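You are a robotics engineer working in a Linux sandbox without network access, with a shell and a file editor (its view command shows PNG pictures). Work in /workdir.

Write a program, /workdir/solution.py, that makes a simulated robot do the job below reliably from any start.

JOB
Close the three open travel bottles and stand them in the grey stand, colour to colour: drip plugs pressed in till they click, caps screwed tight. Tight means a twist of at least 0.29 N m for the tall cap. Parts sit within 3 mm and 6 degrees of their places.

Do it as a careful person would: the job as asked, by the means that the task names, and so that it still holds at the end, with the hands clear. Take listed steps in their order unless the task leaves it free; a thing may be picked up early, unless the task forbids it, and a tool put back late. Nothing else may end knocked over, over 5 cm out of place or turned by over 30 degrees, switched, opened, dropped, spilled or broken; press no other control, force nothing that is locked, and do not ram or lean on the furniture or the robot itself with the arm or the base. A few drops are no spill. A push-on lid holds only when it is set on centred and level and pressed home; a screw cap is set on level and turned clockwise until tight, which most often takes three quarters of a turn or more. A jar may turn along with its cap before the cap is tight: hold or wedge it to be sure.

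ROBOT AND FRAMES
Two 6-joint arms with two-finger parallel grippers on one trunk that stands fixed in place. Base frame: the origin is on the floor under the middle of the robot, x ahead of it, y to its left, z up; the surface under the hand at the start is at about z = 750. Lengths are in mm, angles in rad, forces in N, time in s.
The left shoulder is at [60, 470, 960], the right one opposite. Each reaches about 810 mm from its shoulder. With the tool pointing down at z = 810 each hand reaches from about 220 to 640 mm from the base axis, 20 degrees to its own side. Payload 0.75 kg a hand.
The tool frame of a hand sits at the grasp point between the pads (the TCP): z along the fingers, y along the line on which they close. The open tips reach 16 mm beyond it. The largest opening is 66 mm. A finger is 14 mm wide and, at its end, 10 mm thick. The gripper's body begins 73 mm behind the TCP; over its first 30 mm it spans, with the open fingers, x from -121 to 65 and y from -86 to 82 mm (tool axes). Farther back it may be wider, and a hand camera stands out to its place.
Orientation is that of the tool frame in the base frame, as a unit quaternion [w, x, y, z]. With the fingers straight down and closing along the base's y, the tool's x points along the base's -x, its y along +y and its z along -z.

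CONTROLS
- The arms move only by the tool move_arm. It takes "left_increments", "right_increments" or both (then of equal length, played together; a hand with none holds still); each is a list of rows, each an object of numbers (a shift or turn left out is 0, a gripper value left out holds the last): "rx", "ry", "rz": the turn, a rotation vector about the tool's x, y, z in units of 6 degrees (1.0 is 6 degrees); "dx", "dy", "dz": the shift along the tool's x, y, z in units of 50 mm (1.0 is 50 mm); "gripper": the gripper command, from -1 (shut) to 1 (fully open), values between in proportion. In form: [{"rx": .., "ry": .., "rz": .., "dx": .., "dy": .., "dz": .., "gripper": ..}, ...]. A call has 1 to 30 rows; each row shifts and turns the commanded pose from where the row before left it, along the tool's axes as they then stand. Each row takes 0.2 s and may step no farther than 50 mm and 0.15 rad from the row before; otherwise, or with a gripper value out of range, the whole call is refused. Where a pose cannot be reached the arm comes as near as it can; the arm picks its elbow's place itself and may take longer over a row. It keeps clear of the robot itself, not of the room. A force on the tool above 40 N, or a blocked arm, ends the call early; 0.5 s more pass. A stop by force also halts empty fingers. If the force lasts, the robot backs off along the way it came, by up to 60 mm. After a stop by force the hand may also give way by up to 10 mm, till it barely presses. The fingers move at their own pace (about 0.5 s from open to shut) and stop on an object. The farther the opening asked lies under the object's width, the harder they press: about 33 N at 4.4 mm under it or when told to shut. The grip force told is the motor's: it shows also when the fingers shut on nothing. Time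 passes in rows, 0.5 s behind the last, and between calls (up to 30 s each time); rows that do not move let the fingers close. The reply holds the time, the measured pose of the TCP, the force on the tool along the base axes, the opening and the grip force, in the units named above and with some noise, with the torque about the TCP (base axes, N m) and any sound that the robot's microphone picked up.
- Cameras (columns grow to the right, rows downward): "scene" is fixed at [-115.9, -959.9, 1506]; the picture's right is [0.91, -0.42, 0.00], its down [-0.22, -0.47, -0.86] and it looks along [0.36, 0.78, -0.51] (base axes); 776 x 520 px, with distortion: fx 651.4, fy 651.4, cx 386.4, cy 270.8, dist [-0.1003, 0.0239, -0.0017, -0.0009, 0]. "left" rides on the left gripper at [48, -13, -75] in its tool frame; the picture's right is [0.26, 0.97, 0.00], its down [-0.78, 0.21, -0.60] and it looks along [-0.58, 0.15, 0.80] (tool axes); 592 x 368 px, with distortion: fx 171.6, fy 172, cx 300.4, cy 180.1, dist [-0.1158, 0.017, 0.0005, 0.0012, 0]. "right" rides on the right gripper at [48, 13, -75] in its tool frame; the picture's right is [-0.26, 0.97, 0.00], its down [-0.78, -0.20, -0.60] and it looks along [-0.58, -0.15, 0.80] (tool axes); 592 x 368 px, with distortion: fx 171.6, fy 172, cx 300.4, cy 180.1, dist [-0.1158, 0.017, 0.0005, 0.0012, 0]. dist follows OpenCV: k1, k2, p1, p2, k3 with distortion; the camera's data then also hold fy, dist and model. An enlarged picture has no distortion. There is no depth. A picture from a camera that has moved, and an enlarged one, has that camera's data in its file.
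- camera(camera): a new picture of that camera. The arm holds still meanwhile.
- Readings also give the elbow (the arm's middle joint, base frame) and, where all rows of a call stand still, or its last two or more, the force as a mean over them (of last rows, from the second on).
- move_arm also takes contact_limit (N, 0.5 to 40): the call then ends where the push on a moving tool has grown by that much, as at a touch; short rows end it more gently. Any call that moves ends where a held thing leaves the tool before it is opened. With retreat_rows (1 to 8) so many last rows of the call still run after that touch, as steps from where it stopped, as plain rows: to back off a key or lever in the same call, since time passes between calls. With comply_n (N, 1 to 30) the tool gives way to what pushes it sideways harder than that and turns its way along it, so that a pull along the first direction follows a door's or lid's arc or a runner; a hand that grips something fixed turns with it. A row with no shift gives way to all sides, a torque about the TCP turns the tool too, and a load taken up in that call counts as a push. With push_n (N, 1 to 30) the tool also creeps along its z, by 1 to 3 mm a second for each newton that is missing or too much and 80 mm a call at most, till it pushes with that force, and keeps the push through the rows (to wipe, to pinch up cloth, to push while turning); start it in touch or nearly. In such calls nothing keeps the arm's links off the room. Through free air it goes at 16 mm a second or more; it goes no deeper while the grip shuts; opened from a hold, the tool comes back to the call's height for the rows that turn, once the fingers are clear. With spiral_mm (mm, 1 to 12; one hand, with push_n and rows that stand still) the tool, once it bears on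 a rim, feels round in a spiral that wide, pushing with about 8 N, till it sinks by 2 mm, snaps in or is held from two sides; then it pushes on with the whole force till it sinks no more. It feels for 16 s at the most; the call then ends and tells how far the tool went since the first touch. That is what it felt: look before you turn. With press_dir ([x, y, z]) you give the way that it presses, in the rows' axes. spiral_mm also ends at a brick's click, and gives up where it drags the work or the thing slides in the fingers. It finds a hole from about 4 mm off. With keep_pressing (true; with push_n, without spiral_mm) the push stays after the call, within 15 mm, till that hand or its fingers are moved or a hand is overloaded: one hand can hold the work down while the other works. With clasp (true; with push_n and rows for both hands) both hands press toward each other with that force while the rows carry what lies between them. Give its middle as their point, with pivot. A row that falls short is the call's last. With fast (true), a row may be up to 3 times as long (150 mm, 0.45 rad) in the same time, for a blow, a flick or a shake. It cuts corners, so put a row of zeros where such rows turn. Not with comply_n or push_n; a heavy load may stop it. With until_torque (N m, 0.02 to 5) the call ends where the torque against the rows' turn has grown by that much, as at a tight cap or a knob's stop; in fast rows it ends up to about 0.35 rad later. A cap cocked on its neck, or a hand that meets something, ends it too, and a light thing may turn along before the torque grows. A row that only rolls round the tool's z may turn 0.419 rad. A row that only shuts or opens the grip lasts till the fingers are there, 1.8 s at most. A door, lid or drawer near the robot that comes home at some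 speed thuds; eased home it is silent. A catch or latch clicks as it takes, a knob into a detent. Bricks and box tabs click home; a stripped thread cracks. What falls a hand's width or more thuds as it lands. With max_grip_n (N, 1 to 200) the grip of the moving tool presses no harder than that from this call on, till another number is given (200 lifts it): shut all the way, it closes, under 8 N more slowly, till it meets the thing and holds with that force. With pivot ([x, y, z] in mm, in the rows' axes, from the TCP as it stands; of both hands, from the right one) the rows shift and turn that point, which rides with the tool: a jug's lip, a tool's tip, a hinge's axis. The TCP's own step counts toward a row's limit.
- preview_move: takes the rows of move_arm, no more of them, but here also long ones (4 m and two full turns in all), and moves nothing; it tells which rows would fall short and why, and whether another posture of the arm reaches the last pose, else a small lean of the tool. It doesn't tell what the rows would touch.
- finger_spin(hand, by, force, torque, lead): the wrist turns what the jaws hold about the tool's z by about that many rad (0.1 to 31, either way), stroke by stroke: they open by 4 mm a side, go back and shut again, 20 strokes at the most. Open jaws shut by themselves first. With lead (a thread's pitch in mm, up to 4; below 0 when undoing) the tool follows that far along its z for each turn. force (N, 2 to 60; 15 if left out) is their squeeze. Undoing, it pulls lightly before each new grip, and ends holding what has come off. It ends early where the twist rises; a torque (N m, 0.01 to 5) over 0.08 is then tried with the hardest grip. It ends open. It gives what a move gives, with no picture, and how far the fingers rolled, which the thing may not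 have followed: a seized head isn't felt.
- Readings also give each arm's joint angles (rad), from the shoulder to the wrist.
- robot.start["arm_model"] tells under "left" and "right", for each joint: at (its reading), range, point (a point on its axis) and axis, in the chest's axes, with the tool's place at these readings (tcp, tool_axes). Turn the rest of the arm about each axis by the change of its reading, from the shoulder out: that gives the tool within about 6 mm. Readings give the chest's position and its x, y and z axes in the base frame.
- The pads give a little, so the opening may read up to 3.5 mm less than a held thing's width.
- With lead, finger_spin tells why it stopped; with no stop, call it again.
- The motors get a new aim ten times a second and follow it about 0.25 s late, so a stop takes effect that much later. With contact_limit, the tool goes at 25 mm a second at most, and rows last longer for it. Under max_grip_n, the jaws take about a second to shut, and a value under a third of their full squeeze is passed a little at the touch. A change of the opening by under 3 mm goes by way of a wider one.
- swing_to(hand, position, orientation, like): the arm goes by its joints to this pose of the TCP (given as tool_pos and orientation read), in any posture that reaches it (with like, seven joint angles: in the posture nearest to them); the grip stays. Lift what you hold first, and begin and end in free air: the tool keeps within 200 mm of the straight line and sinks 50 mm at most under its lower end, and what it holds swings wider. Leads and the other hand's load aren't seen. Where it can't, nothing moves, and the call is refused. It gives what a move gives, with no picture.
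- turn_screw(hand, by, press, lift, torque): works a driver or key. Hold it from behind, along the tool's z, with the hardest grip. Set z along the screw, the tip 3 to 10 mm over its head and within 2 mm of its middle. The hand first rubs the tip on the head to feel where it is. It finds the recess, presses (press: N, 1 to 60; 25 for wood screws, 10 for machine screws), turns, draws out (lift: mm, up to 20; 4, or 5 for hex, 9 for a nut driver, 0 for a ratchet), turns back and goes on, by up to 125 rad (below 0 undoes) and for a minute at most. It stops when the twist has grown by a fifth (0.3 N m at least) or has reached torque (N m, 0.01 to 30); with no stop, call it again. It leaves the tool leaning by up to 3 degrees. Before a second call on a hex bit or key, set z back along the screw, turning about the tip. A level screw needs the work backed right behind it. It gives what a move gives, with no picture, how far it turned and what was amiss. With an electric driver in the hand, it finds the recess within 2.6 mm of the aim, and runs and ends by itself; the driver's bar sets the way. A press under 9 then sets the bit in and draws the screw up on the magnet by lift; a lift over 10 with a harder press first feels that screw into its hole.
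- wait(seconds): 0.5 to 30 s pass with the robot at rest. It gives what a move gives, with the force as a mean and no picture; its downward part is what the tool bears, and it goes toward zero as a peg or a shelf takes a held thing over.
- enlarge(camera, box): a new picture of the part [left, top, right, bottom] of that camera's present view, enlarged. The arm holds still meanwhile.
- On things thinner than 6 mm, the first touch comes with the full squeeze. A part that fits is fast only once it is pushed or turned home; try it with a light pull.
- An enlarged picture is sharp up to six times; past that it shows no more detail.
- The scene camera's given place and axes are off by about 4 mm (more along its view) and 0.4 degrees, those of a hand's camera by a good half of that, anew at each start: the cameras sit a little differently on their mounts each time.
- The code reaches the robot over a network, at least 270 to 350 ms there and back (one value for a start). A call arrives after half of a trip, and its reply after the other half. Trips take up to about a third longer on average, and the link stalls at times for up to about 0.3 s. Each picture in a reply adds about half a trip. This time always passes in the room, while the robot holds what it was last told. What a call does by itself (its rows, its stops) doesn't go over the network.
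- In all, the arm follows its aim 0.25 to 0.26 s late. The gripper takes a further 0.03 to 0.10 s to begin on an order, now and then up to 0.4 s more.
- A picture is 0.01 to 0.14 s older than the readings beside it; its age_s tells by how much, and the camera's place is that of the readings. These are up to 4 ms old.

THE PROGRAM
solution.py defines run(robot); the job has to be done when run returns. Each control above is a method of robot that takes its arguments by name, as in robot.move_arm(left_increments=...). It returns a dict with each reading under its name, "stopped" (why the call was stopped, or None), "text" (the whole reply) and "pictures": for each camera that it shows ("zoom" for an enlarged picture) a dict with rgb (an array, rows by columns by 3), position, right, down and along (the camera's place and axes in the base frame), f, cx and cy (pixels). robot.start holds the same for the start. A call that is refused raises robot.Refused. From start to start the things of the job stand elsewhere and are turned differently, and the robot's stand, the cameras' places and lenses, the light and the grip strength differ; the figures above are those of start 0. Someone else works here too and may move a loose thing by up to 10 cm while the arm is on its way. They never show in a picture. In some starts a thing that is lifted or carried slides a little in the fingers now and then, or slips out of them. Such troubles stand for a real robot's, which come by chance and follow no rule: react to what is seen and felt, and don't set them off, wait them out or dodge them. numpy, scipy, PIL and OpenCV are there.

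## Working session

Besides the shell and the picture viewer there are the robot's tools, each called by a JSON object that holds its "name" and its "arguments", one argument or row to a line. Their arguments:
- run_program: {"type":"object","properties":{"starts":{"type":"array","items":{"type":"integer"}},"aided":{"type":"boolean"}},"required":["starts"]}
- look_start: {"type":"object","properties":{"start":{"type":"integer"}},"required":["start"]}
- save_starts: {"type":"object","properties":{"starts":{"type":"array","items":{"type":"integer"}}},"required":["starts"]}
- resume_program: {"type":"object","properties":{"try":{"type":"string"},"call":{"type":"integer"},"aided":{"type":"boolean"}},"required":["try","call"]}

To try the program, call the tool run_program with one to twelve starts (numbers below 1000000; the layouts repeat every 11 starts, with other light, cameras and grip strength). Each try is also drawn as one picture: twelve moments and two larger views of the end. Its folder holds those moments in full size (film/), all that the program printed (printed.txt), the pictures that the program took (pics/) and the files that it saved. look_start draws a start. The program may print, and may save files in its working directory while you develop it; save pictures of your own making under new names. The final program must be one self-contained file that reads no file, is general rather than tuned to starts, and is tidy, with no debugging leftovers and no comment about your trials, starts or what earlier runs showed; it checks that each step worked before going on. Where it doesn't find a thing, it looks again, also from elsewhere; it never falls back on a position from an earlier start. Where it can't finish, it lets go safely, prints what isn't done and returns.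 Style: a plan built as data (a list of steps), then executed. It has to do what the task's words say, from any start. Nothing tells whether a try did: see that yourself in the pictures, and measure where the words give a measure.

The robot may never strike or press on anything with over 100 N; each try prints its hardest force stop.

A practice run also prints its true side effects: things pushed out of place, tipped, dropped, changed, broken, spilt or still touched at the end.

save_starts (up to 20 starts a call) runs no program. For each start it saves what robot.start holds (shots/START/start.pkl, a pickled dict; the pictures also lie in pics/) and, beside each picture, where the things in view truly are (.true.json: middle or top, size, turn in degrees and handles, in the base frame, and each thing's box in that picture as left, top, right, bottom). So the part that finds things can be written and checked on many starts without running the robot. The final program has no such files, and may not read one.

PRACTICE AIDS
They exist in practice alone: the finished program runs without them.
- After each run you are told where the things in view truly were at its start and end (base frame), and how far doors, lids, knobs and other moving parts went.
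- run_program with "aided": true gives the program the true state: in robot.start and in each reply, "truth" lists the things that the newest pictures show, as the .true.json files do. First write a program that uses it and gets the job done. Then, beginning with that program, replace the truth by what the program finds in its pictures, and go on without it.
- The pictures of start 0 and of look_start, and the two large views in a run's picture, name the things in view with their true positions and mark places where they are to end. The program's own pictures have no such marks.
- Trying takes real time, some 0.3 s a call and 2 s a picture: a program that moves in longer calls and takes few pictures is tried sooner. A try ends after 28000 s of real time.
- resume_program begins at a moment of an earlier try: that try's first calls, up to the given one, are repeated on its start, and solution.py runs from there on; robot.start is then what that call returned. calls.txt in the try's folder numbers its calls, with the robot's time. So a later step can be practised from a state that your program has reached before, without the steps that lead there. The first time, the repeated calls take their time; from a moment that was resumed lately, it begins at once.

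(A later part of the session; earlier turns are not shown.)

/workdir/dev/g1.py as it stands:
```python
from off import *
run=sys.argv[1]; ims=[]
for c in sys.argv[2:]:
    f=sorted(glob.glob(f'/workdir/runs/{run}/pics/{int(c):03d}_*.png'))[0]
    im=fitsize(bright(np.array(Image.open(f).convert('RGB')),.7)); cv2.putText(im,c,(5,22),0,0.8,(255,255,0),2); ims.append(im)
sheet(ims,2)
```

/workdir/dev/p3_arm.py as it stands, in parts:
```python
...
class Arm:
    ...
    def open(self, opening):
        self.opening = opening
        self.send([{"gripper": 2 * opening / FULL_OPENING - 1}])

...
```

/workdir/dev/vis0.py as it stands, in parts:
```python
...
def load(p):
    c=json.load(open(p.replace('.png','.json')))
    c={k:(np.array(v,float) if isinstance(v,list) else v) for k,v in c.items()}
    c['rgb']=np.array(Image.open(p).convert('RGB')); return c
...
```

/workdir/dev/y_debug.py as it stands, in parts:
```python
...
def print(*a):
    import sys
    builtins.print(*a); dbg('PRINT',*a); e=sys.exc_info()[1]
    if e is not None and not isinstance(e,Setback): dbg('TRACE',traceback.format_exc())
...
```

```bash
cd /workdir; cat dev/p6_grips.py
```

```text
# ---------------------------------------------------------------- choosing grips

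LEAST_GAP = 4.0
LIFT = {"bottle": 48.0, "plug": 34.0, "cap": 42.0}
SLANTS = {"bottle": (0, 15, 30, 45, 55, 64, 70, 74), "plug": (0, 15, 30, 42, 52, 66, 72, 78, 90, 105, 117, 135, 155),
          "cap": (0, 15, 30, 45, 60, 75, 90, 110, 135, 160)}
# Heights at which a bottle is taken, with their costs: a low grip leaves it the most room to slide.
BOTTLE_HEIGHTS = ((42, 0.0), (50, 0.35), (57, 0.65))
MOST_FITTING_SLANT = {"bottle": 75 * DEG, "plug": 55 * DEG, "cap": 80 * DEG}
RELEASE_LEAN = 23 * DEG
STROKE_STEP = 15 * DEG
NOZZLE_WIDTH, FLANGE_WIDTH = 11.4, 21.0


@dataclass(eq=False)
class Grip:
    """A hold on a part: the tool's slant to the part's axis and its pose in the part's frame."""
    slant: float
    pose: np.ndarray
    opening: float
    width: float
    cost: float = 0.0

    def on(self, part, turn):
        """The tool's pose when this grip is taken from a side, counted from the lower side."""
        axes = rot_z(bearing(part.axis)) @ rot_y(part.tilt) if part.tilt > 0.2 else turn_onto(UP, part.axis)
        return frame(axes @ rot_z(turn), part.foot) @ self.pose


def grip_at(height, bite, slant, opening, width, flipped=False, cost=0.0):
    axes = hand_axes(0, slant, np.pi * flipped)
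    return Grip(slant, frame(axes, UP * height - axes @ [TIP_X, 0, TIP_Z - bite]), opening, width, cost)


@lru_cache(None)
def grips_for(kind):
    """The grips for a kind of part, but for those from which the camera would miss a bottle's band."""
    grips = []
    for degrees, flipped in itertools.product(SLANTS[kind], (False, True)):
        slant = degrees * DEG
        if flipped and degrees <= (60 if kind == "bottle" else 0):
            continue
        if kind == "bottle":
            grips += [grip_at(height, 8 + 5 * np.sin(slant), slant, 52, 34, flipped, cost)
                      for height, cost in BOTTLE_HEIGHTS]
        elif kind == "cap":
            grips.append(grip_at(21, 8, slant, 46, 27.6, flipped))
        elif slant < MOST_FITTING_SLANT["plug"]:
            height = 10.7 + 4 * np.cos(slant) + 7.3 * np.sin(slant)
            grips.append(grip_at(height, 4, slant, 28, NOZZLE_WIDTH, flipped))
        else:
            grips.append(grip_at(8.8, 5, slant, 38, FLANGE_WIDTH, flipped))
    return grips


HOLDING_GRIPS = (grip_at(42, 13, 74 * DEG, 50, 34), grip_at(38, 13, 68 * DEG, 50, 34))
TURNING_GRIPS = tuple(grip_at(23, 7, slant * DEG, 44, 27.6) for slant in (0, 10, 20, 30, 40))


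def backed_off(tool, part):
    """The pose from which the open fingers close in on a part, and to which they return."""
    depth = TIP_Z - carry(inverse(tool), part.points())[:, 2].min()
    return shifted(tool, UP * 8 - tool[:3, 2] * (depth + 12))


def aligned(tool, part, target):
    """The tool's pose that takes a part along to a target's place and axis with the least turn."""
    turn = turn_onto(part.axis, target.axis)
    return frame(turn @ tool[:3, :3], target.middle + turn @ (tool[:3, 3] - part.middle))


def lies_nose_down(part):
    return part.kind == "plug" and part.tilt > 90 * DEG


def strain(path):
    """How awkward postures are: a stretched elbow, a straight wrist, a hand rolled far."""
    _, _, elbow, swivel, wrist, roll = abs(np.array(path)).T
    return (2 * max(0, 0.9 - elbow.min()) + 4 * max(0, 0.45 - wrist.min())
            + 0.2 * swivel.max() ** 2 + 0.07 * roll.max() ** 2)


@dataclass(eq=False)
class Reach:
    """One arm's grip on a part in one pose, the pose above it, and the loose parts in its way."""
    arm: Arm
    grip: Grip
    part: Part
    tool: np.ndarray
    above: np.ndarray
    joints: np.ndarray
    cost: float
    points: np.ndarray = None
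    blockers: tuple = ()


@dataclass(eq=False)
class Move:
    """Two reaches that belong together: both ends of a carry, or the holding and the turning hand."""
    first: Reach
    second: Reach
    cost: float
    sweep: float = 0.0

    @property
    def blockers(self):
        return self.first.blockers + self.second.blockers


@lru_cache(None)
def hands_gap(side, holding, turning, steps):
    """The room between the two hands on one bottle, with one turned by so many steps from the other."""
    other = SIDES[1 - SIDES.index(side)]
    tool = frame(rot_z(steps * STROKE_STEP), UP * (SEAT_HEIGHT["cap"] - THREAD_DEPTH)) @ turning.pose
    return Hand(side, 36).distance(holding.pose, carry(tool, Hand(other, turning.opening).skin)).min()


class Planner:
    """Works out which arm takes a part by which grip, and where a part can be put down meanwhile."""

    BLOCKER_COST, STOPOVER_COST, FAILURE_COST = 5.0, 2.0, 0.6

    def __init__(self, mover):
        self.mover, self.arms, self.room = mover, mover.arms, mover.room
        self.failures = Counter()

    def reach(self, arm, grip, part, turn, lift=0.0):
        """A reach, not yet checked for room, if the arm can close in, back off and lift."""
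        tool = grip.on(part, turn)
        if tool[2, 2] > (-0.2 if self.room.is_loose(part) else 0.05) or abs(tool[2, 1]) > 0.45:
            return None
        path, poses = [], [shifted(tool, UP * lift)] * (lift > 0) + [backed_off(tool, part), tool]
        for pose in poses:
            path.append(arm.true.solve(pose, 0.3))
            if path[-1] is None:
                return None
        wrist = np.array(path)[:, 4]
        if abs(np.diff(path, axis=0)).max() > 0.9 or (wrist.min() < 0.13 and wrist.max() > -0.13):
            return None
        return Reach(arm, grip, part, tool, poses[0], path[0], strain(path) + 2 * tool[2, 1] ** 2
                     + grip.cost + self.FAILURE_COST * self.failures[arm, grip, part.key])

    def has_room(self, reach, poses):
        """Add what the things around cost to a reach; the fingertips may all but touch the table."""
        skin = Hand(reach.arm.side, reach.grip.opening).skin
        reach.points = np.concatenate([carry(pose, skin) for pose in poses])
        tips = np.tile(skin[:, 2] > TIP_Z - 10, len(poses))
        if self.room.fixed_clearance(reach.points + np.outer(tips, UP * 5)) < LEAST_GAP:
            return False
        gaps = self.room.gaps(reach.points + np.outer(tips, UP * 3))
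        reach.blockers = tuple(part for part, space in gaps.items() if space < LEAST_GAP)
        reach.cost += self.BLOCKER_COST * len(reach.blockers) + sum(
            (12 - space) / 8 for space in gaps.values() if LEAST_GAP <= space < 12)
        return all(map(self.room.is_loose, reach.blockers))

    def reaches(self, choices, most_slant=np.pi, least_slant=0.0):
        """The best reach for a part in any of these poses, for each arm and grip that has one."""
        best, kind = {}, choices[0].kind
        grips = [grip for grip in grips_for(kind) if least_slant <= grip.slant < most_slant]
        for key in itertools.product(self.arms.values(), grips):
            found = [self.reach(*key, part, turn, LIFT[kind])
                     for part in choices for turn in np.arange(24) * STROKE_STEP]
            for reach in sorted(filter(None, found), key=lambda reach: reach.cost):
                if key in best and reach.cost >= best[key].cost:
                    break
                back = backed_off(reach.tool, reach.part)
                poses = [reach.above, reach.tool, blend(reach.tool, back, 0.5), back]
                if self.has_room(reach, poses) and (key not in best or reach.cost < best[key].cost):
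                    best[key] = reach
        return best

    def link(self, here, there):
        """The cheapest move with one grip for both ends and a way between them, or None."""
        moves = []
        for first, second in ((here[key], there[key]) for key in here if key in there):
            lean = max(angle_between(reach.tool[:3, 2], -UP) for reach in (first, second))
            wrist_flips = first.joints[4] * second.joints[4] < 0
            moves.append(Move(first, second, first.cost + second.cost + (lean / 0.95) ** 2 + wrist_flips))
        for move in sorted(moves, key=lambda move: move.cost)[:8]:
            first, load = move.first, move.first.part.moved(inverse(move.first.tool))
            if move.blockers or self.mover.route(first.arm, first.joints, move.second.joints,
                                                 first.grip.width, load, alone=True) is not None:
                return move
        return None

    def free_spots(self, part, keep_clear=np.zeros((0, 3))):
        """Level spots away from other things, handy for the arms and not far from the part."""
        room, rated = self.room, []
        low = keep_clear[keep_clear[:, 2] < BOARD_Z + part.length + 25]
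        patch = np.r_[circle(12) * 30, circle(6) * 12] + UP * 12
        for along, sideways in itertools.product(range(-260, 261, 20), range(-190, 131, 20)):
            spot = room.stand.centre + rot_z(room.stand.heading) @ [along, sideways, 0]
            spot[2] = room.level_at(spot)
            space = min([90] + [norm((other.middle - spot)[:2]) for other in room.parts.values()])
            if (space > 55 and norm(spot - part.middle) > 35 and spot[0] > 300
                    and spot[2] < STAND_Z and room.is_flat(spot, 24)
                    and room.fixed_clearance(spot + patch) > 5
                    and not (np.linalg.norm((low - spot)[:, :2], axis=1) < 34).any()):
                stretch = min(arm.distance_to(spot) for arm in self.arms.values())
                rated.append((norm(spot - part.middle) / 400 + max(0, stretch - 480) / 50 - space / 60, spot))
        spots = []
        for _, spot in sorted(rated, key=lambda pair: pair[0]):
            if all(norm(spot - other) > 70 for other in spots):
                spots.append(spot)
        return spots

    def stopovers(self, part, spots):
        """Poses in which a part could be left on free spots: standing, or lying with its top toward an arm."""
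        for spot in () if lies_nose_down(part) else spots[:5]:
            yield resting(*part.key, spot, spot[2])
        for turn, spot in itertools.product((180, 130, 230, 80, 280), spots[:3]) if part.tilt > 45 * DEG else ():
            heading = min(self.arms.values(), key=lambda arm: arm.distance_to(spot)).heading_to(spot)
            yield resting(*part.key, spot, spot[2], LYING_TILT[part.kind], heading + turn * DEG)

    def goals(self, part, spots):
        """Reaches for a part's seat; a lying plug is first stood on the table, where it rights itself."""
        if lies_nose_down(part):
            return self.reaches([resting(*part.key, spot, spot[2], RELEASE_LEAN, bearing(way))
                                 for spot in spots[:4] for way in circle(12)], 80 * DEG, 60 * DEG)
        return self.reaches([self.room.seat(*part.key)], MOST_FITTING_SLANT[part.kind])

    def toward_seat(self, part):
        """The move that takes a part to its seat, or to a spot from which that is easier."""
        with self.room.without(part):
            spots = self.free_spots(part)
            here, there = self.reaches([part]), self.goals(part, spots)
            best = self.link(here, there)
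            least = best.cost if best else np.inf
            for stop in self.stopovers(part, spots) if least > 3.5 else ():
                via = self.reaches([stop])
                first = self.link(here, via)
                second = first and self.link(via, there)
                if second and first.cost + second.cost + self.STOPOVER_COST < least:
                    best, least = first, first.cost + second.cost + self.STOPOVER_COST
                    if second.cost < 3 and first.second.cost < 1.5:
                        break
        if best is None:
            self.room.doubted.add(part.key)
            raise Setback(f"no grip brings {part} to its place")
        return best

    def regrip(self, part):
        """The easiest reach from above for a part where it is."""
        with self.room.without(part):
            found = self.reaches([part], MOST_FITTING_SLANT[part.kind]).values()
        if not any(not reach.blockers for reach in found):
            raise Setback(f"no grip reaches {part}")
        return min((reach for reach in found if not reach.blockers), key=lambda reach: reach.cost + reach.grip.slant)

    def aside(self, part, keep_clear):
        """A move that takes a part out of the way of the points."""
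        with self.room.without(part):
            here, moves = self.reaches([part]), []
            for stop in self.stopovers(part, self.free_spots(part, keep_clear)):
                moves += filter(None, [self.link(here, self.reaches([stop]))])
                if len(moves) > 2:
                    break
        if not moves:
            self.room.doubted.add(part.key)
            raise Setback(f"{part} is in the way and cannot be moved")
        return min(moves, key=lambda move: move.cost)

    def parking(self, arm):
        """A reach that leaves an arm's load on a free spot, posed as it was before it was taken."""
        grip, part = arm.origin.grip, arm.origin.part
        for spot in self.free_spots(arm.carried)[:8]:
            stops = [resting(*part.key, spot, spot[2], part.tilt, bearing(way)) for way in circle(8)]
            reach = self.reaches(stops, grip.slant + DEG, grip.slant).get((arm, grip))
            if reach and not reach.blockers and (
                    self.mover.route(arm, arm.joints, reach.joints, arm.width, arm.load) is not None):
                return reach
        raise Setback(f"there is no place to put {part} down")

    def around(self, arm, grip, part):
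        """The reaches with room for a grip on a standing part, by their number of steps round it."""
        with self.room.without(part):
            found = {k: self.reach(arm, grip, part, k * STROKE_STEP) for k in range(24)}
            return {k: reach for k, reach in found.items()
                    if reach and self.has_room(reach, [reach.above, blend(reach.above, reach.tool, 0.5), reach.tool])}

    def strokes(self, hold, side, turns, start):
        """The clockwise strokes from one reach on a cap that keep clear of the holding hand, with their costs."""
        stroke, space = [], 18.0
        for place in ((start - back) % 24 for back in range(7)):
            if place not in turns:
                break
            turn = turns[place]
            space = min(space, hands_gap(hold.arm.side, hold.grip, turn.grip, (place - side) % 24))
            stroke = stroke + [turn]
            if len(stroke) > 2 and space > 7:
                sweep = (len(stroke) - 1) * STROKE_STEP
                cost = hold.cost + max(reach.cost for reach in stroke) + turn.grip.slant * 2 + 2 / sweep - space / 7
                yield Move(hold, stroke[0], cost, sweep), stroke

    def screwing(self, bottle, cap):
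        """One hand's hold on the bottle and the other's clockwise stroke on the cap."""
        moves = []
        for holder in self.arms.values():
            worker = self.mover.other(holder)
            holds = [item for grip in HOLDING_GRIPS for item in self.around(holder, grip, bottle.stood_up()).items()]
            for turns in (self.around(worker, grip, cap.stood_up()) for grip in TURNING_GRIPS):
                for (side, hold), start in itertools.product(holds, turns):
                    moves += self.strokes(hold, side, turns, start)
        for move, stroke in sorted(moves, key=lambda pair: pair[0].cost):
            holder, worker = move.first.arm, move.second.arm
            path, held = [worker.solve(turn.tool) for turn in stroke], holder.solve(move.first.tool)
            if steady(path, 0.6) and all(gap_to_arm(body_points(worker, q, 44), holder, held, 36) > 6 for q in path):
                return move
        raise Setback(f"the two hands find no room together at {bottle}")
```

```bash
cd /workdir/dev; n=$(grep -n "^class Chain" p1_geometry.py | cut -d: -f1); sed -n "$n,\$p" p1_geometry.py; grep -n "solve(" p*.py | grep -v "^p1"; python3 - <<'EOF'
import pickle,glob
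s=pickle.load(open(sorted(glob.glob('/workdir/shots/*/start.pkl'))[0],'rb'))
for j in s['arm_model']['right']['joints'] if 'joints' in s['arm_model']['right'] else s['arm_model']['right']: print(j)
EOF
```

```text
class Chain:
    """Closed-form kinematics of one arm, built from the robot's own description of it."""

    JOINTS = [0, 1, 3, 4, 5, 6]
    MARGINS = np.array([0.04, 0.015, 0.04, 0.04, 0.04, 0.04])

    def __init__(self, model, chest):
        at = np.array(model["at"])[self.JOINTS]
        points = np.array(model["point"])[self.JOINTS]
        upper = points[2] - points[1]
        self.limits = np.array(model["range"])[self.JOINTS]
        self.sign = np.sign(model["axis"][0][2])
        self.upper = norm(upper)
        self.fore = norm(points[4] - points[2])
        self.hand = norm(model["tcp"] - points[4])
        self.kink = np.arccos(upper[2] / self.upper) - at[1]
        self.base = chest @ frame(np.eye(3), points[1])
        self.zero = np.zeros(6)
        self.twist = np.eye(3)
        axes = chest[:3, :3] @ np.array(model["tool_axes"]).T
        self.twist = rot_z(turn_of(self.pose(at)[:3, :3].T @ axes)[2])

    @property
    def shoulder(self):
        return self.base[:3, 3]

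    def links(self, joints):
        """The elbow, the wrist and the tool's pose."""
        q = joints + self.zero
        plane = self.base[:3, :3] @ rot_z(self.sign * q[0])
        elbow = self.shoulder + plane @ rot_y(q[1] + self.kink)[:, 2] * self.upper
        fore = plane @ rot_y(q[1] + q[2])
        wrist = elbow + fore[:, 2] * self.fore
        tool = fore @ rot_z(self.sign * q[3]) @ rot_y(q[4]) @ rot_z(self.sign * q[5]) @ self.twist
        return elbow, wrist, frame(tool, wrist + tool[:, 2] * self.hand)

    def pose(self, joints):
        return self.links(joints)[2]

    def jacobian(self, joints):
        here = self.pose(joints)
        return np.array([gap(here, self.pose(joints + step)) / 1e-4 for step in np.eye(6) * 1e-4]).T

    def solve(self, pose, least_bend=0.2):
        """Joints for a pose with the elbow up and the forearm unflipped, or None."""
        local = inverse(self.base) @ pose
        wrist = local[:3, 3] - local[:3, 2] * self.hand
        cosine = (wrist @ wrist - self.upper ** 2 - self.fore ** 2) / (2 * self.upper * self.fore)
        if not -0.8 < cosine < np.cos(least_bend):
            return None
        bend = np.arccos(cosine)
        heading = bearing(wrist)
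        lean = np.arctan2(np.hypot(*wrist[:2]), wrist[2]) - np.arctan2(
            self.fore * np.sin(bend), self.upper + self.fore * cosine)
        rest = (rot_z(heading) @ rot_y(lean + bend)).T @ local[:3, :3] @ self.twist.T
        swivel = (np.arctan2(rest[1, 2], rest[0, 2]) + np.pi / 2) % np.pi - np.pi / 2
        rest = rot_z(-swivel) @ rest
        pitch = np.arctan2(rest[0, 2], rest[2, 2])
        roll = np.arctan2(rest[1, 0], rest[1, 1])
        q = np.array([self.sign * heading, lean - self.kink, bend + self.kink,
                      self.sign * swivel, pitch, self.sign * roll]) - self.zero
        inside = (q > self.limits[:, 0] + self.MARGINS) & (q < self.limits[:, 1] - self.MARGINS)
        return q if inside.all() else None
p2a_vision.py:115:        x -= np.linalg.solve(curvature + np.diag(sigma ** -2.0),
p3_arm.py:32:        self.rest = self.told.solve(frame(hand_axes(0), self.told.shoulder * [1, 1, 0] + [290, 0, 1030]))
p3_arm.py:83:    def solve(self, pose):
p3_arm.py:84:        joints = self.true.solve(pose, 0.1)
p3_arm.py:231:        return [self.solve(blend(here, pose, share)) for share in shares]
p3_arm.py:241:        joints = self.solve(pose)
p4_paths.py:41:        joints = arm.true.solve(shifted(pose, inward * back), 0.35)
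p4_paths.py:62:    leg = [start] + [arm.true.solve(blend(first, last, (k + 1) / count), 0.1) for k in range(count)]
p5_eyes.py:43:                arm.swing(arm.solve(frame(hand_axes(arm.heading_to(spot)), spot)))
p5_eyes.py:67:            joints = arm.true.solve(frame(hand_axes(heading, lean * DEG, roll * DEG * arm.true.sign), spot))
p5_eyes.py:137:                joints = arm.true.solve(frame(axes, eye - axes @ arm.mount[:3, 3]), 0.35)
p6_grips.py:136:            path.append(arm.true.solve(pose, 0.3))
p6_grips.py:308:            path, held = [worker.solve(turn.tool) for turn in stroke], holder.solve(move.first.tool)
p7_handling.py:34:        self.mover.travel(arm, arm.solve(backed_off(tool, part)), reach.grip.opening)
p7_handling.py:121:        self.mover.travel(arm, arm.solve(shifted(pose, UP * arm.slide_at(pose))))
p7_handling.py:185:        above = arm.solve(reach.above)
p7_handling.py:188:            joints = arm.true.solve(pose, 0.2)
p7_handling.py:246:        joints = arm.solve(shifted(arm.pose, -UP * 1.5))
p7_handling.py:280:            return worker.solve(spin @ start)
at
range
point
axis
slides
tcp
tool_axes
```

```bash
cd /workdir/dev; python3 - <<'EOF'
import pickle,glob,numpy as np,collections
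s=pickle.load(open(sorted(glob.glob('/workdir/shots/*/start.pkl'))[0],'rb'))
print(s['arm_model']['right']['range']); print(s['arm_model']['left']['range'])
rows=[]
for f in sorted(glob.glob('/workdir/runs/0[2-3]*/log.pkl')):
    try: L=pickle.load(open(f,'rb'))
    except Exception as e: continue
    F=[e for e in L if e['tag']=='follow']
    if not F: continue
    sw=np.array([abs(e['joints'][3]) for e in F if e['n']<=5]); ro=np.array([abs(e['joints'][5]) for e in F if e['n']<=5])
    print(f.split('/')[-2],len(F),'short moves',len(sw),'swivel>1.2:',(sw>1.2).sum(),'>1.35:',(sw>1.35).sum(),'>1.45:',(sw>1.45).sum(),'max %.2f'%sw.max(),' roll max %.2f'%ro.max())
EOF
grep -h " zero " ../runs/0[23]*/debug.txt | sed 's/mount.*//' | tail -30
```

```text
[[-3.05433, 3.05433], [-1.81514, 1.22173], [0.0, 0.0], [0.03491, 3.10669], [-3.05433, 3.05433], [-1.8326, 2.19911], [-3.05433, 3.05433]]
[[-3.05433, 3.05433], [-1.81514, 1.22173], [0.0, 0.0], [0.03491, 3.10669], [-3.05433, 3.05433], [-1.8326, 2.19911], [-3.05433, 3.05433]]
020_start64 468 short moves 359 swivel>1.2: 2 >1.35: 0 >1.45: 0 max 1.33  roll max 2.24
020_start66 439 short moves 329 swivel>1.2: 4 >1.35: 4 >1.45: 3 max 1.55  roll max 2.78
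020_start67 431 short moves 320 swivel>1.2: 0 >1.35: 0 >1.45: 0 max 0.97  roll max 2.51
020_start68 422 short moves 317 swivel>1.2: 2 >1.35: 0 >1.45: 0 max 1.23  roll max 2.28
020_start69 455 short moves 345 swivel>1.2: 8 >1.35: 4 >1.45: 3 max 1.53  roll max 2.82
020_start70 487 short moves 362 swivel>1.2: 2 >1.35: 0 >1.45: 0 max 1.33  roll max 2.21
020_start71 388 short moves 226 swivel>1.2: 0 >1.35: 0 >1.45: 0 max 1.02  roll max 2.56
020_start72 511 short moves 404 swivel>1.2: 0 >1.35: 0 >1.45: 0 max 0.94  roll max 2.30
020_start73 615 short moves 496 swivel>1.2: 16 >1.35: 4 >1.45: 0 max 1.39  roll max 1.97
020_start74 404 short moves 300 swivel>1.2: 2 >1.35: 0 >1.45: 0 max 1.21  roll max 2.26
020_start75 487 short moves 339 swivel>1.2: 2 >1.35: 0 >1.45: 0 max 1.25  roll max 2.29
020_start76 451 short moves 336 swivel>1.2: 7 >1.35: 5 >1.45: 3 max 1.49  roll max 2.54
023_start71 468 short moves 358 swivel>1.2: 0 >1.35: 0 >1.45: 0 max 1.02  roll max 2.55
023_start77 430 short moves 315 swivel>1.2: 4 >1.35: 4 >1.45: 3 max 1.55  roll max 2.78
023_start78 432 short moves 321 swivel>1.2: 0 >1.35: 0 >1.45: 0 max 1.16  roll max 2.51
023_start79 431 short moves 328 swivel>1.2: 0 >1.35: 0 >1.45: 0 max 1.16  roll max 2.32
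023_start80 456 short moves 344 swivel>1.2: 8 >1.35: 4 >1.45: 0 max 1.43  roll max 2.81
023_start81 476 short moves 362 swivel>1.2: 3 >1.35: 0 >1.45: 0 max 1.33  roll max 2.21
023_start82 389 short moves 278 swivel>1.2: 0 >1.35: 0 >1.45: 0 max 1.16  roll max 2.55
023_start83 432 short moves 326 swivel>1.2: 12 >1.35: 10 >1.45: 8 max 1.63  roll max 2.31
023_start84 428 short moves 319 swivel>1.2: 2 >1.35: 0 >1.45: 0 max 1.25  roll max 1.98
023_start85 453 short moves 343 swivel>1.2: 3 >1.35: 0 >1.45: 0 max 1.26  roll max 2.28
023_start86 412 short moves 305 swivel>1.2: 7 >1.35: 7 >1.45: 6 max 1.65  roll max 2.67
023_start87 473 short moves 359 swivel>1.2: 8 >1.35: 4 >1.45: 3 max 1.50  roll max 2.54
024_start88 584 short moves 351 swivel>1.2: 4 >1.35: 4 >1.45: 3 max 1.57  roll max 2.79
024_start89 474 short moves 349 swivel>1.2: 0 >1.35: 0 >1.45: 0 max 0.97  roll max 2.51
024_start90 459 short moves 328 swivel>1.2: 1 >1.35: 0 >1.45: 0 max 1.23  roll max 2.31
026_start100 478 short moves 357 swivel>1.2: 0 >1.35: 0 >1.45: 0 max 0.98  roll max 2.53
026_start103 460 short moves 341 swivel>1.2: 2 >1.35: 0 >1.45: 0 max 1.30  roll max 2.24
026_start106 482 short moves 365 swivel>1.2: 6 >1.35: 4 >1.45: 3 max 1.49  roll max 2.46
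026_start114 461 short moves 344 swivel>1.2: 3 >1.35: 0 >1.45: 0 max 1.32  roll max 2.23
026_start117 478 short moves 362 swivel>1.2: 7 >1.35: 4 >1.45: 3 max 1.50  roll max 2.47
026_start125 438 short moves 322 swivel>1.2: 2 >1.35: 0 >1.45: 0 max 1.30  roll max 2.23
028_start137 82 short moves 2 swivel>1.2: 0 >1.35: 0 >1.45: 0 max 0.03  roll max 0.10
028_start150 72 short moves 3 swivel>1.2: 0 >1.35: 0 >1.45: 0 max 0.06  roll max 0.20
028_start154 84 short moves 8 swivel>1.2: 0 >1.35: 0 >1.45: 0 max 0.60  roll max 1.96
028_start158 70 short moves 3 swivel>1.2: 0 >1.35: 0 >1.45: 0 max 0.05  roll max 0.17
029_start132 459 short moves 355 swivel>1.2: 4 >1.35: 4 >1.45: 3 max 1.56  roll max 2.78
029_start137 420 short moves 306 swivel>1.2: 0 >1.35: 0 >1.45: 0 max 1.17  roll max 2.55
029_start140 442 short moves 333 swivel>1.2: 1 >1.35: 0 >1.45: 0 max 1.20  roll max 2.24
029_start148 506 short moves 385 swivel>1.2: 0 >1.35: 0 >1.45: 0 max 1.10  roll max 2.55
029_start159 435 short moves 318 swivel>1.2: 0 >1.35: 0 >1.45: 0 max 1.10  roll max 2.54
029_start170 474 short moves 358 swivel>1.2: 0 >1.35: 0 >1.45: 0 max 1.10  roll max 2.55
033_start205 445 short moves 327 swivel>1.2: 3 >1.35: 0 >1.45: 0 max 1.33  roll max 1.97
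033_start207 473 short moves 350 swivel>1.2: 9 >1.35: 8 >1.45: 3 max 1.57  roll max 2.67
[33 71] left n 8 zero [  0.7   4.3   3.9  -3.5 -49.8  11.6] 
[65 146] right n 10 zero [  1.4   0.9  -4.5 -35.1 -10.1  -4.2] 
[31 69] left n 10 zero [  1.1  12.7  -7.  -11.9   3.    3.4] 
[62 144] right n 10 zero [ -2.2  -1.2   4.9  43.5 -12.1 -23. ] 
[34 72] left n 8 zero [  2.7   0.8   9.1  -3.7 -51.1  10.5] 
[66 148] right n 10 zero [ -0.6  -1.9  -3.6 -35.1 -10.7  -7. ] 
[33 70] left n 9 zero [-1.5 -3.5 -7.7 22.6 43.7 38. ] 
[63 140] right n 9 zero [  1.   -1.9  -5.1  -5.3 -35.7 -10. ] 
[32 68] left n 10 zero [  2.9  21.2 -14.7 -11.2   4.6   7.4] 
[63 141] right n 10 zero [ -3.9  -3.4   6.3  42.4 -13.7 -20.7] 
[33 69] left n 10 zero [  1.7   8.6 -12.1 -19.   25.7  28.1] 
[65 141] right n 10 zero [-0.9  4.5  1.2 -1.5 -3.4 -1.5] 
[33 69] left n 8 zero [  0.7  -1.6  10.6  -2.9 -52.7  10. ] 
[65 144] right n 10 zero [  1.4  -1.7  -1.9 -35.8 -11.6  -3.1] 
[33 74] left n 10 zero [  0.6   4.3 -10.4 -19.3  26.2  30. ] 
[65 150] right n 10 zero [ 0.2  7.1  0.6 -1.1 -3.9 -5. ] 
[33 71] left n 10 zero [-1.2 -0.6 -7.3 22.4 43.2 38.9] 
[63 143] right n 9 zero [  1.    3.9  -8.6  -5.7 -35.8 -10.1] 
[31 70] left n 10 zero [-0.1  6.5 -2.9 10.4 -9.2 28.9] 
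[63 147] right n 10 zero [  3.3  -2.9   7.3 -90.1  11.5 -37.5] 
[33 73] left n 9 zero [-1.  -2.4 -9.8 23.5 46.1 38.6] 
[64 148] right n 9 zero [  0.4  -8.6   1.6  -4.2 -36.5 -13.9] 
[33 70] left n 10 zero [-0.7 -2.5 -8.4 23.3 45.6 45.3] 
[63 140] right n 9 zero [  0.3  -7.7  -1.5  -6.3 -35.8  -4.6] 
[33 71] left n 9 zero [ -1.8   0.2 -11.4  24.4  46.3  37.4] 
[63 144] right n 9 zero [  1.6  -7.2  -3.4  -8.7 -35.5  -5.4] 
[31 69] left n 10 zero [  0.3  10.8 -10.5 -12.5   5.6   2.1] 
[62 145] right n 10 zero [ -1.3   5.6  -1.8  44.4  -9.7 -19.7] 
[32 72] left n 10 zero [  1.8   2.7  -7.2 -49.9  -5.9   1.4] 
[62 144] right n 10 zero [ -3.2   7.1   3.5  71.7  20.6 -34. ] 
```

```bash
cd /workdir/runs/032_start205; grep -n " wait" calls.txt; python3 - <<'EOF'
import glob,json
for f in sorted(glob.glob('pics/*.json')):
    d=json.load(open(f)); n=f[5:-5]
    if 130<int(n[:3])<420: print(n,[round(v) for v in d['position']],end='; ')
EOF
echo; grep -v " go \|swing\|  rec " ../033_start205/debug.txt | grep -n -A22 "STEP stand the blue" | cut -c1-220
```

```text
754:754 1218.9 s wait
755:755 1220.3 s wait
1028:1028 1700.4 s wait
1029:1029 1701.8 s wait
131_left [214, 102, 1025]; 132_right [216, -218, 1028]; 133_zoom [-419, 583, 1894]; 134_zoom [214, 102, 1025]; 135_zoom [216, -218, 1028]; 136_zoom [-419, 583, 1894]; 137_left [213, 102, 1024]; 138_right [216, -218, 1028]; 139_zoom [-419, 583, 1894]; 144_zoom [296, -9, 916]; 146_zoom [309, 18, 860]; 152_zoom [313, 24, 892]; 156_zoom [413, -194, 899]; 157_zoom [413, -194, 899]; 179_zoom [403, -226, 922]; 180_left [305, 460, 1108]; 181_right [403, -227, 922]; 182_zoom [-419, 583, 1894]; 189_zoom [447, -57, 873]; 191_zoom [450, -53, 850]; 198_zoom [408, -147, 970]; 199_zoom [408, -147, 970]; 225_zoom [392, -157, 970]; 226_left [305,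 460, 1107]; 227_right [392, -157, 970]; 228_zoom [-419, 583, 1894]; 231_zoom [546, -120, 862]; 235_zoom [552, -114, 829]; 241_zoom [398, -157, 958]; 242_zoom [397, -157, 958]; 263_zoom [372, -179, 954]; 264_left [305, 460, 1107]; 265_right [372, -179, 954]; 266_zoom [-419, 583, 1894]; 273_zoom [371, -10, 807]; 276_zoom [394, -42, 788]; 281_zoom [500, -163, 981]; 283_zoom [495, -161, 949]; 360_zoom [502, -165, 982]; 361_left [372, -10, 805]; 362_right [502, -165, 982]; 363_zoom [-419, 583, 1894]; 370_zoom [518, 67, 846]; 372_zoom [553, 47, 811]; 378_zoom [562, 43, 848]; 384_zoom [459, 31, 858]; 385_left [459, 31, 858]; 412_zoom [476, 80, 855]; 413_left [476, 80, 855]; 414_right [303, -455, 1111]; 415_zoom [-419, 583, 1894]; 418_zoom [554, 146, 859]; 
121:[513 853] STEP stand the blue bottle in its hole
122-[516 853] SEARCH [('cap', 'blue')]
123-[530 874]    found the blue cap at [ 586.6 -225.8  770.9] tilt 1.4 az 149 | err [ 0.7 -1.5 -1.1] tilt 0 yaw 177
124-[530 874] PLAN toward_seat the blue bottle right g15 h0.35 lean 15 hd 15 c 0.4+1.2 to [443.8  -4.3 762. ] g15 sweep 0 []
125-[534 891]   fit r 1.00 d [ 0.9 -0.7  0.7] the blue bottle at [ 458.9 -366.6  796.7] tilt 0.4 az -8 | err [ 0.  -0.3  0.7] tilt 0 yaw 142
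126-[536 894]   fit r 1.00 d [-0.2 -0.2  0.1] the blue bottle at [ 458.6 -366.8  796.8] tilt 0.5 az 2 | err [-0.2 -0.5  0.8] tilt 0 yaw 142
127-[539 899]     shut r 33.9 32.8
128-[541 901]   load 1.00/1 dfoot [-1.2  0.1 -0.4] dtilt 0.5 w 33.9 the blue bottle at [ 458.5 -368.2  843.6] tilt 0.7 az -20 | err [-0.4 -0.8  0.6] tilt 1 yaw 142
129-[545 911]   load 0.93/1 dfoot [0.3 0.1 0.1] dtilt 0.4 w 33.9 the blue bottle at [444.1  -7.  854.7] tilt 0.5 az 2 | err [-1.7 -0.7  0.7] tilt 0 yaw -158
130-[546 911]   seat [444.   -7.7 762. ] stand [444.2 -67.7] 90.2
131-[556 927]    line_up -> rise 22.9 F [0.5 1.5 0.5] off [ 0.1 -0.2]
132-[562 935]    sink -> rise 0.9 F [-0.3 -2.   7.3] off [0.4 0.5]
133-[566 941]   fit r 1.00 d [-0.9 -0.6 -0.7] the blue bottle at [443.4  -8.  808.2] tilt 0.3 az 14 | err [-1.7  2.7  0.2] tilt 0 yaw -158
134-[566 941] STEP press the blue drip plug in till it clicks
135-[569 941] PLAN toward_seat the blue plug left g105f h0.0 lean 12 hd 1 c 0.1+0.0 to [338.8 145.9 764.2] g105 sweep 0 []
136-[573 964]   fit l 0.99 d [ 0.   0.2 -0.3] the blue plug at [327.1  10.  758.7] tilt 118.8 az -180 | err [-0.9  3.1 -0.3] tilt 117 yaw -156
137-[575 967]   fit l 1.00 d [ 0.1  0.  -0.2] the blue plug at [327.2  10.  758.6] tilt 117.3 az -180 | err [-0.8  3.1 -0.4] tilt 117 yaw -156
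138-[578 972]     shut l 20.7 32.6
139-[581 978]   load 0.99/1 dfoot [-0.4  0.  -3.3] dtilt 1.0 w 20.7 the blue plug at [331.7 154.3 795. ] tilt 116.2 az 132 | err [ 0.3  2.4 -1. ] tilt 116 yaw 156
140-[588 989]   fit l 0.99 d [-1.1  0.8  0.1] the blue plug at [331.1 154.7 759.1] tilt 119.4 az 132 | err [-0.3  2.7  0.1] tilt 118 yaw 155
141-[588 989] PLAN toward_seat the blue plug left g66f h0.0 lean 51 hd -48 c 0.0+0.0 to [336.3 190.2 753.3] g66 sweep 0 []
142-[592 1003]   fit l 1.00 d [ 0.2 -0.  -1.5] the blue plug at [331.3 154.6 757.5] tilt 117.5 az 132 | err [-0.1  2.7 -1.5] tilt 118 yaw 155
143-[594 1005]   fit l 1.00 d [-0.3  0.3  0.1] the blue plug at [331.  154.9 757.6] tilt 117.4 az 132 | err [-0.4  3.  -1.4] tilt 118 yaw 155
```

```bash
cd /workdir/runs/032_start205; python3 - <<'EOF'
import glob,json
for f in sorted(glob.glob('pics/*.json')):
    d=json.load(open(f)); n=f[5:-5]
    if 600<int(n.split('_')[0])<960: print(n,[round(v) for v in d['position']],end='; ')
EOF
echo; sed -n 520,770p calls.txt | awk '{printf "%s:%s:%s ", $1,$2,substr($4,1,1)}'
```

```text
601_zoom [-419, 583, 1894]; 606_left [374, 50, 805]; 607_right [296, -237, 1146]; 608_zoom [-419, 583, 1894]; 609_zoom [374, 50, 805]; 610_zoom [296, -237, 1145]; 611_zoom [-419, 583, 1894]; 617_zoom [480, -225, 874]; 619_zoom [478, -262, 830]; 624_zoom [479, -271, 866]; 628_zoom [368, 39, 877]; 629_zoom [368, 39, 877]; 651_zoom [367, 39, 882]; 652_zoom [367, 39, 882]; 674_zoom [368, 37, 880]; 675_zoom [368, 37, 880]; 687_zoom [369, 40, 885]; 688_zoom [370, 40, 885]; 710_zoom [369, 39, 883]; 711_zoom [369, 39, 884]; 723_zoom [368, 38, 881]; 724_zoom [368, 38, 881]; 746_zoom [369, 38, 881]; 747_zoom [369, 38, 882]; 770_zoom [368, 39, 882]; 771_zoom [368, 39, 883]; 788_zoom [369, 40, 884]; 789_zoom [369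, 40, 885]; 816_zoom [479, -271, 870]; 823_zoom [481, -221, 868]; 825_left [299, 458, 1107]; 826_right [302, -458, 1106]; 827_zoom [-419, 583, 1894]; 830_zoom [386, -374, 939]; 832_zoom [397, -370, 884]; 837_zoom [400, -369, 917]; 842_zoom [420, -61, 931]; 843_right [420, -61, 931]; 868_zoom [415, -75, 952]; 869_left [299, 458, 1107]; 870_right [415, -75, 952]; 871_zoom [-419, 583, 1894]; 876_zoom [266, -1, 873]; 878_zoom [269, 0, 842]; 884_zoom [290, 196, 871]; 891_zoom [286, 199, 871]; 896_zoom [261, 246, 806]; 898_zoom [271, 233, 784]; 908_zoom [356, 174, 890]; 915_zoom [372, 164, 883]; 918_zoom [275, 198, 870]; 920_zoom [278, 197, 846]; 927_zoom [411, 28, 970]; 928_zoom [411, 28, 970]; 946_zoom [392, 39, 967]; 947_left [392, 39, 967]; 948_right [299, -457, 1107]; 949_zoom [-419, 583, 1894]; 954_zoom [518, -242, 886]; 956_zoom [526, -241, 855]; 
520:867.9:m 521:869.5:m 522:871.0:m 523:872.4:m 524:873.6:m 525:875.1:m 526:876.4:m 527:877.7:m 528:880.4:m 529:881.9:m 530:883.3:m 531:884.7:m 532:886.0:m 533:887.3:m 534:888.6:m 535:889.9:m 536:892.6:m 537:894.1:m 538:895.8:m 539:897.1:m 540:898.5:m 541:899.8:m 542:901.2:m 543:903.8:m 544:905.0:m 545:906.3:m 546:908.9:m 547:909.2:e 548:909.9:c 549:910.5:c 550:911.1:e 551:917.7:m 552:918.8:s 553:920.1:m 554:920.5:c 555:921.0:c 556:921.5:e 557:922.3:e 558:922.9:e 559:923.6:e 560:931.2:m 561:933.1:s 562:936.8:m 563:941.5:m 564:942.7:m 565:943.1:e 566:945.9:m 567:946.4:e 568:947.9:m 569:949.2:m 570:950.7:m 571:953.0:m 572:953.3:e 573:956.0:m 574:960.4:m 575:962.8:m 576:963.1:e 577:963.7:e 578:965.3:m 579:967.0:m 580:968.3:m 581:969.8:m 582:971.3:m 583:973.1:m 584:974.6:m 585:976.1:m 586:977.6:m 587:979.2:m 588:981.0:m 589:983.0:m 590:984.4:m 591:985.6:m 592:987.0:m 593:988.5:m 594:989.7:m 595:991.4:m 596:992.9:m 597:994.7:m 598:995.1:e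 599:995.8:e 600:997.8:m 601:999.5:m 602:1000.8:m 603:1002.2:m 604:1003.5:m 605:1005.1:m 606:1006.9:m 607:1008.3:m 608:1009.8:m 609:1011.5:m 610:1013.2:m 611:1014.9:m 612:1016.4:m 613:1017.8:m 614:1019.2:m 615:1020.5:m 616:1021.9:m 617:1023.7:m 618:1025.5:m 619:1027.2:m 620:1027.6:e 621:1028.3:e 622:1030.3:m 623:1031.8:m 624:1033.1:m 625:1034.5:m 626:1035.9:m 627:1037.3:m 628:1038.6:m 629:1040.3:m 630:1042.0:m 631:1043.5:m 632:1044.7:s 633:1045.1:e 634:1045.8:e 635:1047.7:m 636:1049.3:m 637:1050.8:m 638:1052.1:m 639:1053.4:m 640:1055.1:m 641:1056.9:m 642:1058.1:m 643:1059.5:m 644:1060.8:m 645:1062.5:m 646:1064.3:m 647:1065.7:m 648:1067.1:m 649:1068.4:m 650:1069.6:m 651:1070.9:m 652:1072.6:m 653:1074.6:m 654:1076.4:m 655:1076.8:e 656:1077.5:e 657:1079.3:m 658:1080.7:m 659:1082.1:m 660:1083.5:m 661:1084.7:m 662:1086.1:m 663:1087.5:m 664:1088.8:m 665:1090.5:m 666:1092.2:m 667:1094.0:m 668:1094.5:e 669:1095.2:e 670:1097.2:m 671:1098.9:m 672:1100.2:m 673:1101.4:m 674:1102.8:m 675:1104.6:m 676:1106.4:m 677:1107.8:m 678:1109.0:m 679:1110.6:m 680:1112.3:m 681:1114.0:m 682:1115.6:m 683:1117.1:m 684:1118.7:m 685:1120.0:m 686:1121.5:m 687:1122.8:m 688:1124.5:m 689:1126.2:m 690:1128.0:m 691:1128.4:e 692:1129.0:e 693:1130.8:m 694:1132.8:m 695:1134.0:m 696:1135.7:m 697:1137.3:m 698:1139.0:m 699:1140.6:m 700:1142.1:m 701:1143.7:m 702:1145.0:m 703:1146.8:m 704:1148.4:m 705:1149.8:m 706:1151.3:m 707:1152.6:m 708:1154.1:m 709:1155.5:m 710:1157.1:m 711:1159.0:m 712:1160.6:m 713:1161.7:s 714:1162.1:e 715:1162.8:e 716:1164.9:m 717:1166.4:m 718:1167.8:m 719:1169.1:m 720:1170.4:m 721:1172.1:m 722:1173.9:m 723:1175.2:m 724:1176.5:m 725:1177.8:m 726:1179.3:m 727:1180.7:m 728:1182.0:m 729:1183.7:m 730:1185.3:m 731:1187.1:m 732:1187.5:e 733:1188.1:e 734:1189.9:m 735:1191.5:m 736:1192.7:m 737:1194.0:m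 738:1195.3:m 739:1197.1:m 740:1198.8:m 741:1200.1:m 742:1201.6:m 743:1203.0:m 744:1204.7:m 745:1206.4:m 746:1207.7:m 747:1209.1:m 748:1210.4:m 749:1211.7:m 750:1213.0:m 751:1214.3:m 752:1216.1:m 753:1217.6:m 754:1218.9:w 755:1220.3:w 756:1222.9:m 757:1227.4:m 758:1229.9:m 759:1230.2:e 760:1232.6:m 761:1234.6:m 762:1236.4:m 763:1237.7:m 764:1238.9:m 765:1241.9:m 766:1242.3:e 767:1247.3:m 768:1247.7:c 769:1248.2:c 770:1248.8:e 
```

```bash
cd /workdir/dev; python g1.py 032_start205 617 619 624 628 629 652 789 816; for n in 624 629; do cat ../runs/032_start205/pics/${n}_zoom.json; echo; done
```

```text
{"position": [478.7, -271.3, 866.4], "right": [0.9642, -0.148, 0.2204], "down": [-0.2354, -0.0928, 0.9674], "along": [-0.1228, -0.9846, -0.1243], "f": 207.8, "cx": 294.1, "cy": 224.1, "age_s": 0.028}
{"position": [367.8, 38.6, 876.9], "right": [0.424, 0.8863, 0.1862], "down": [0.0335, -0.2208, 0.9748], "along": [0.905, -0.407, -0.1234], "f": 370.7, "cx": 475.8, "cy": 421.1, "age_s": 0.02}
```

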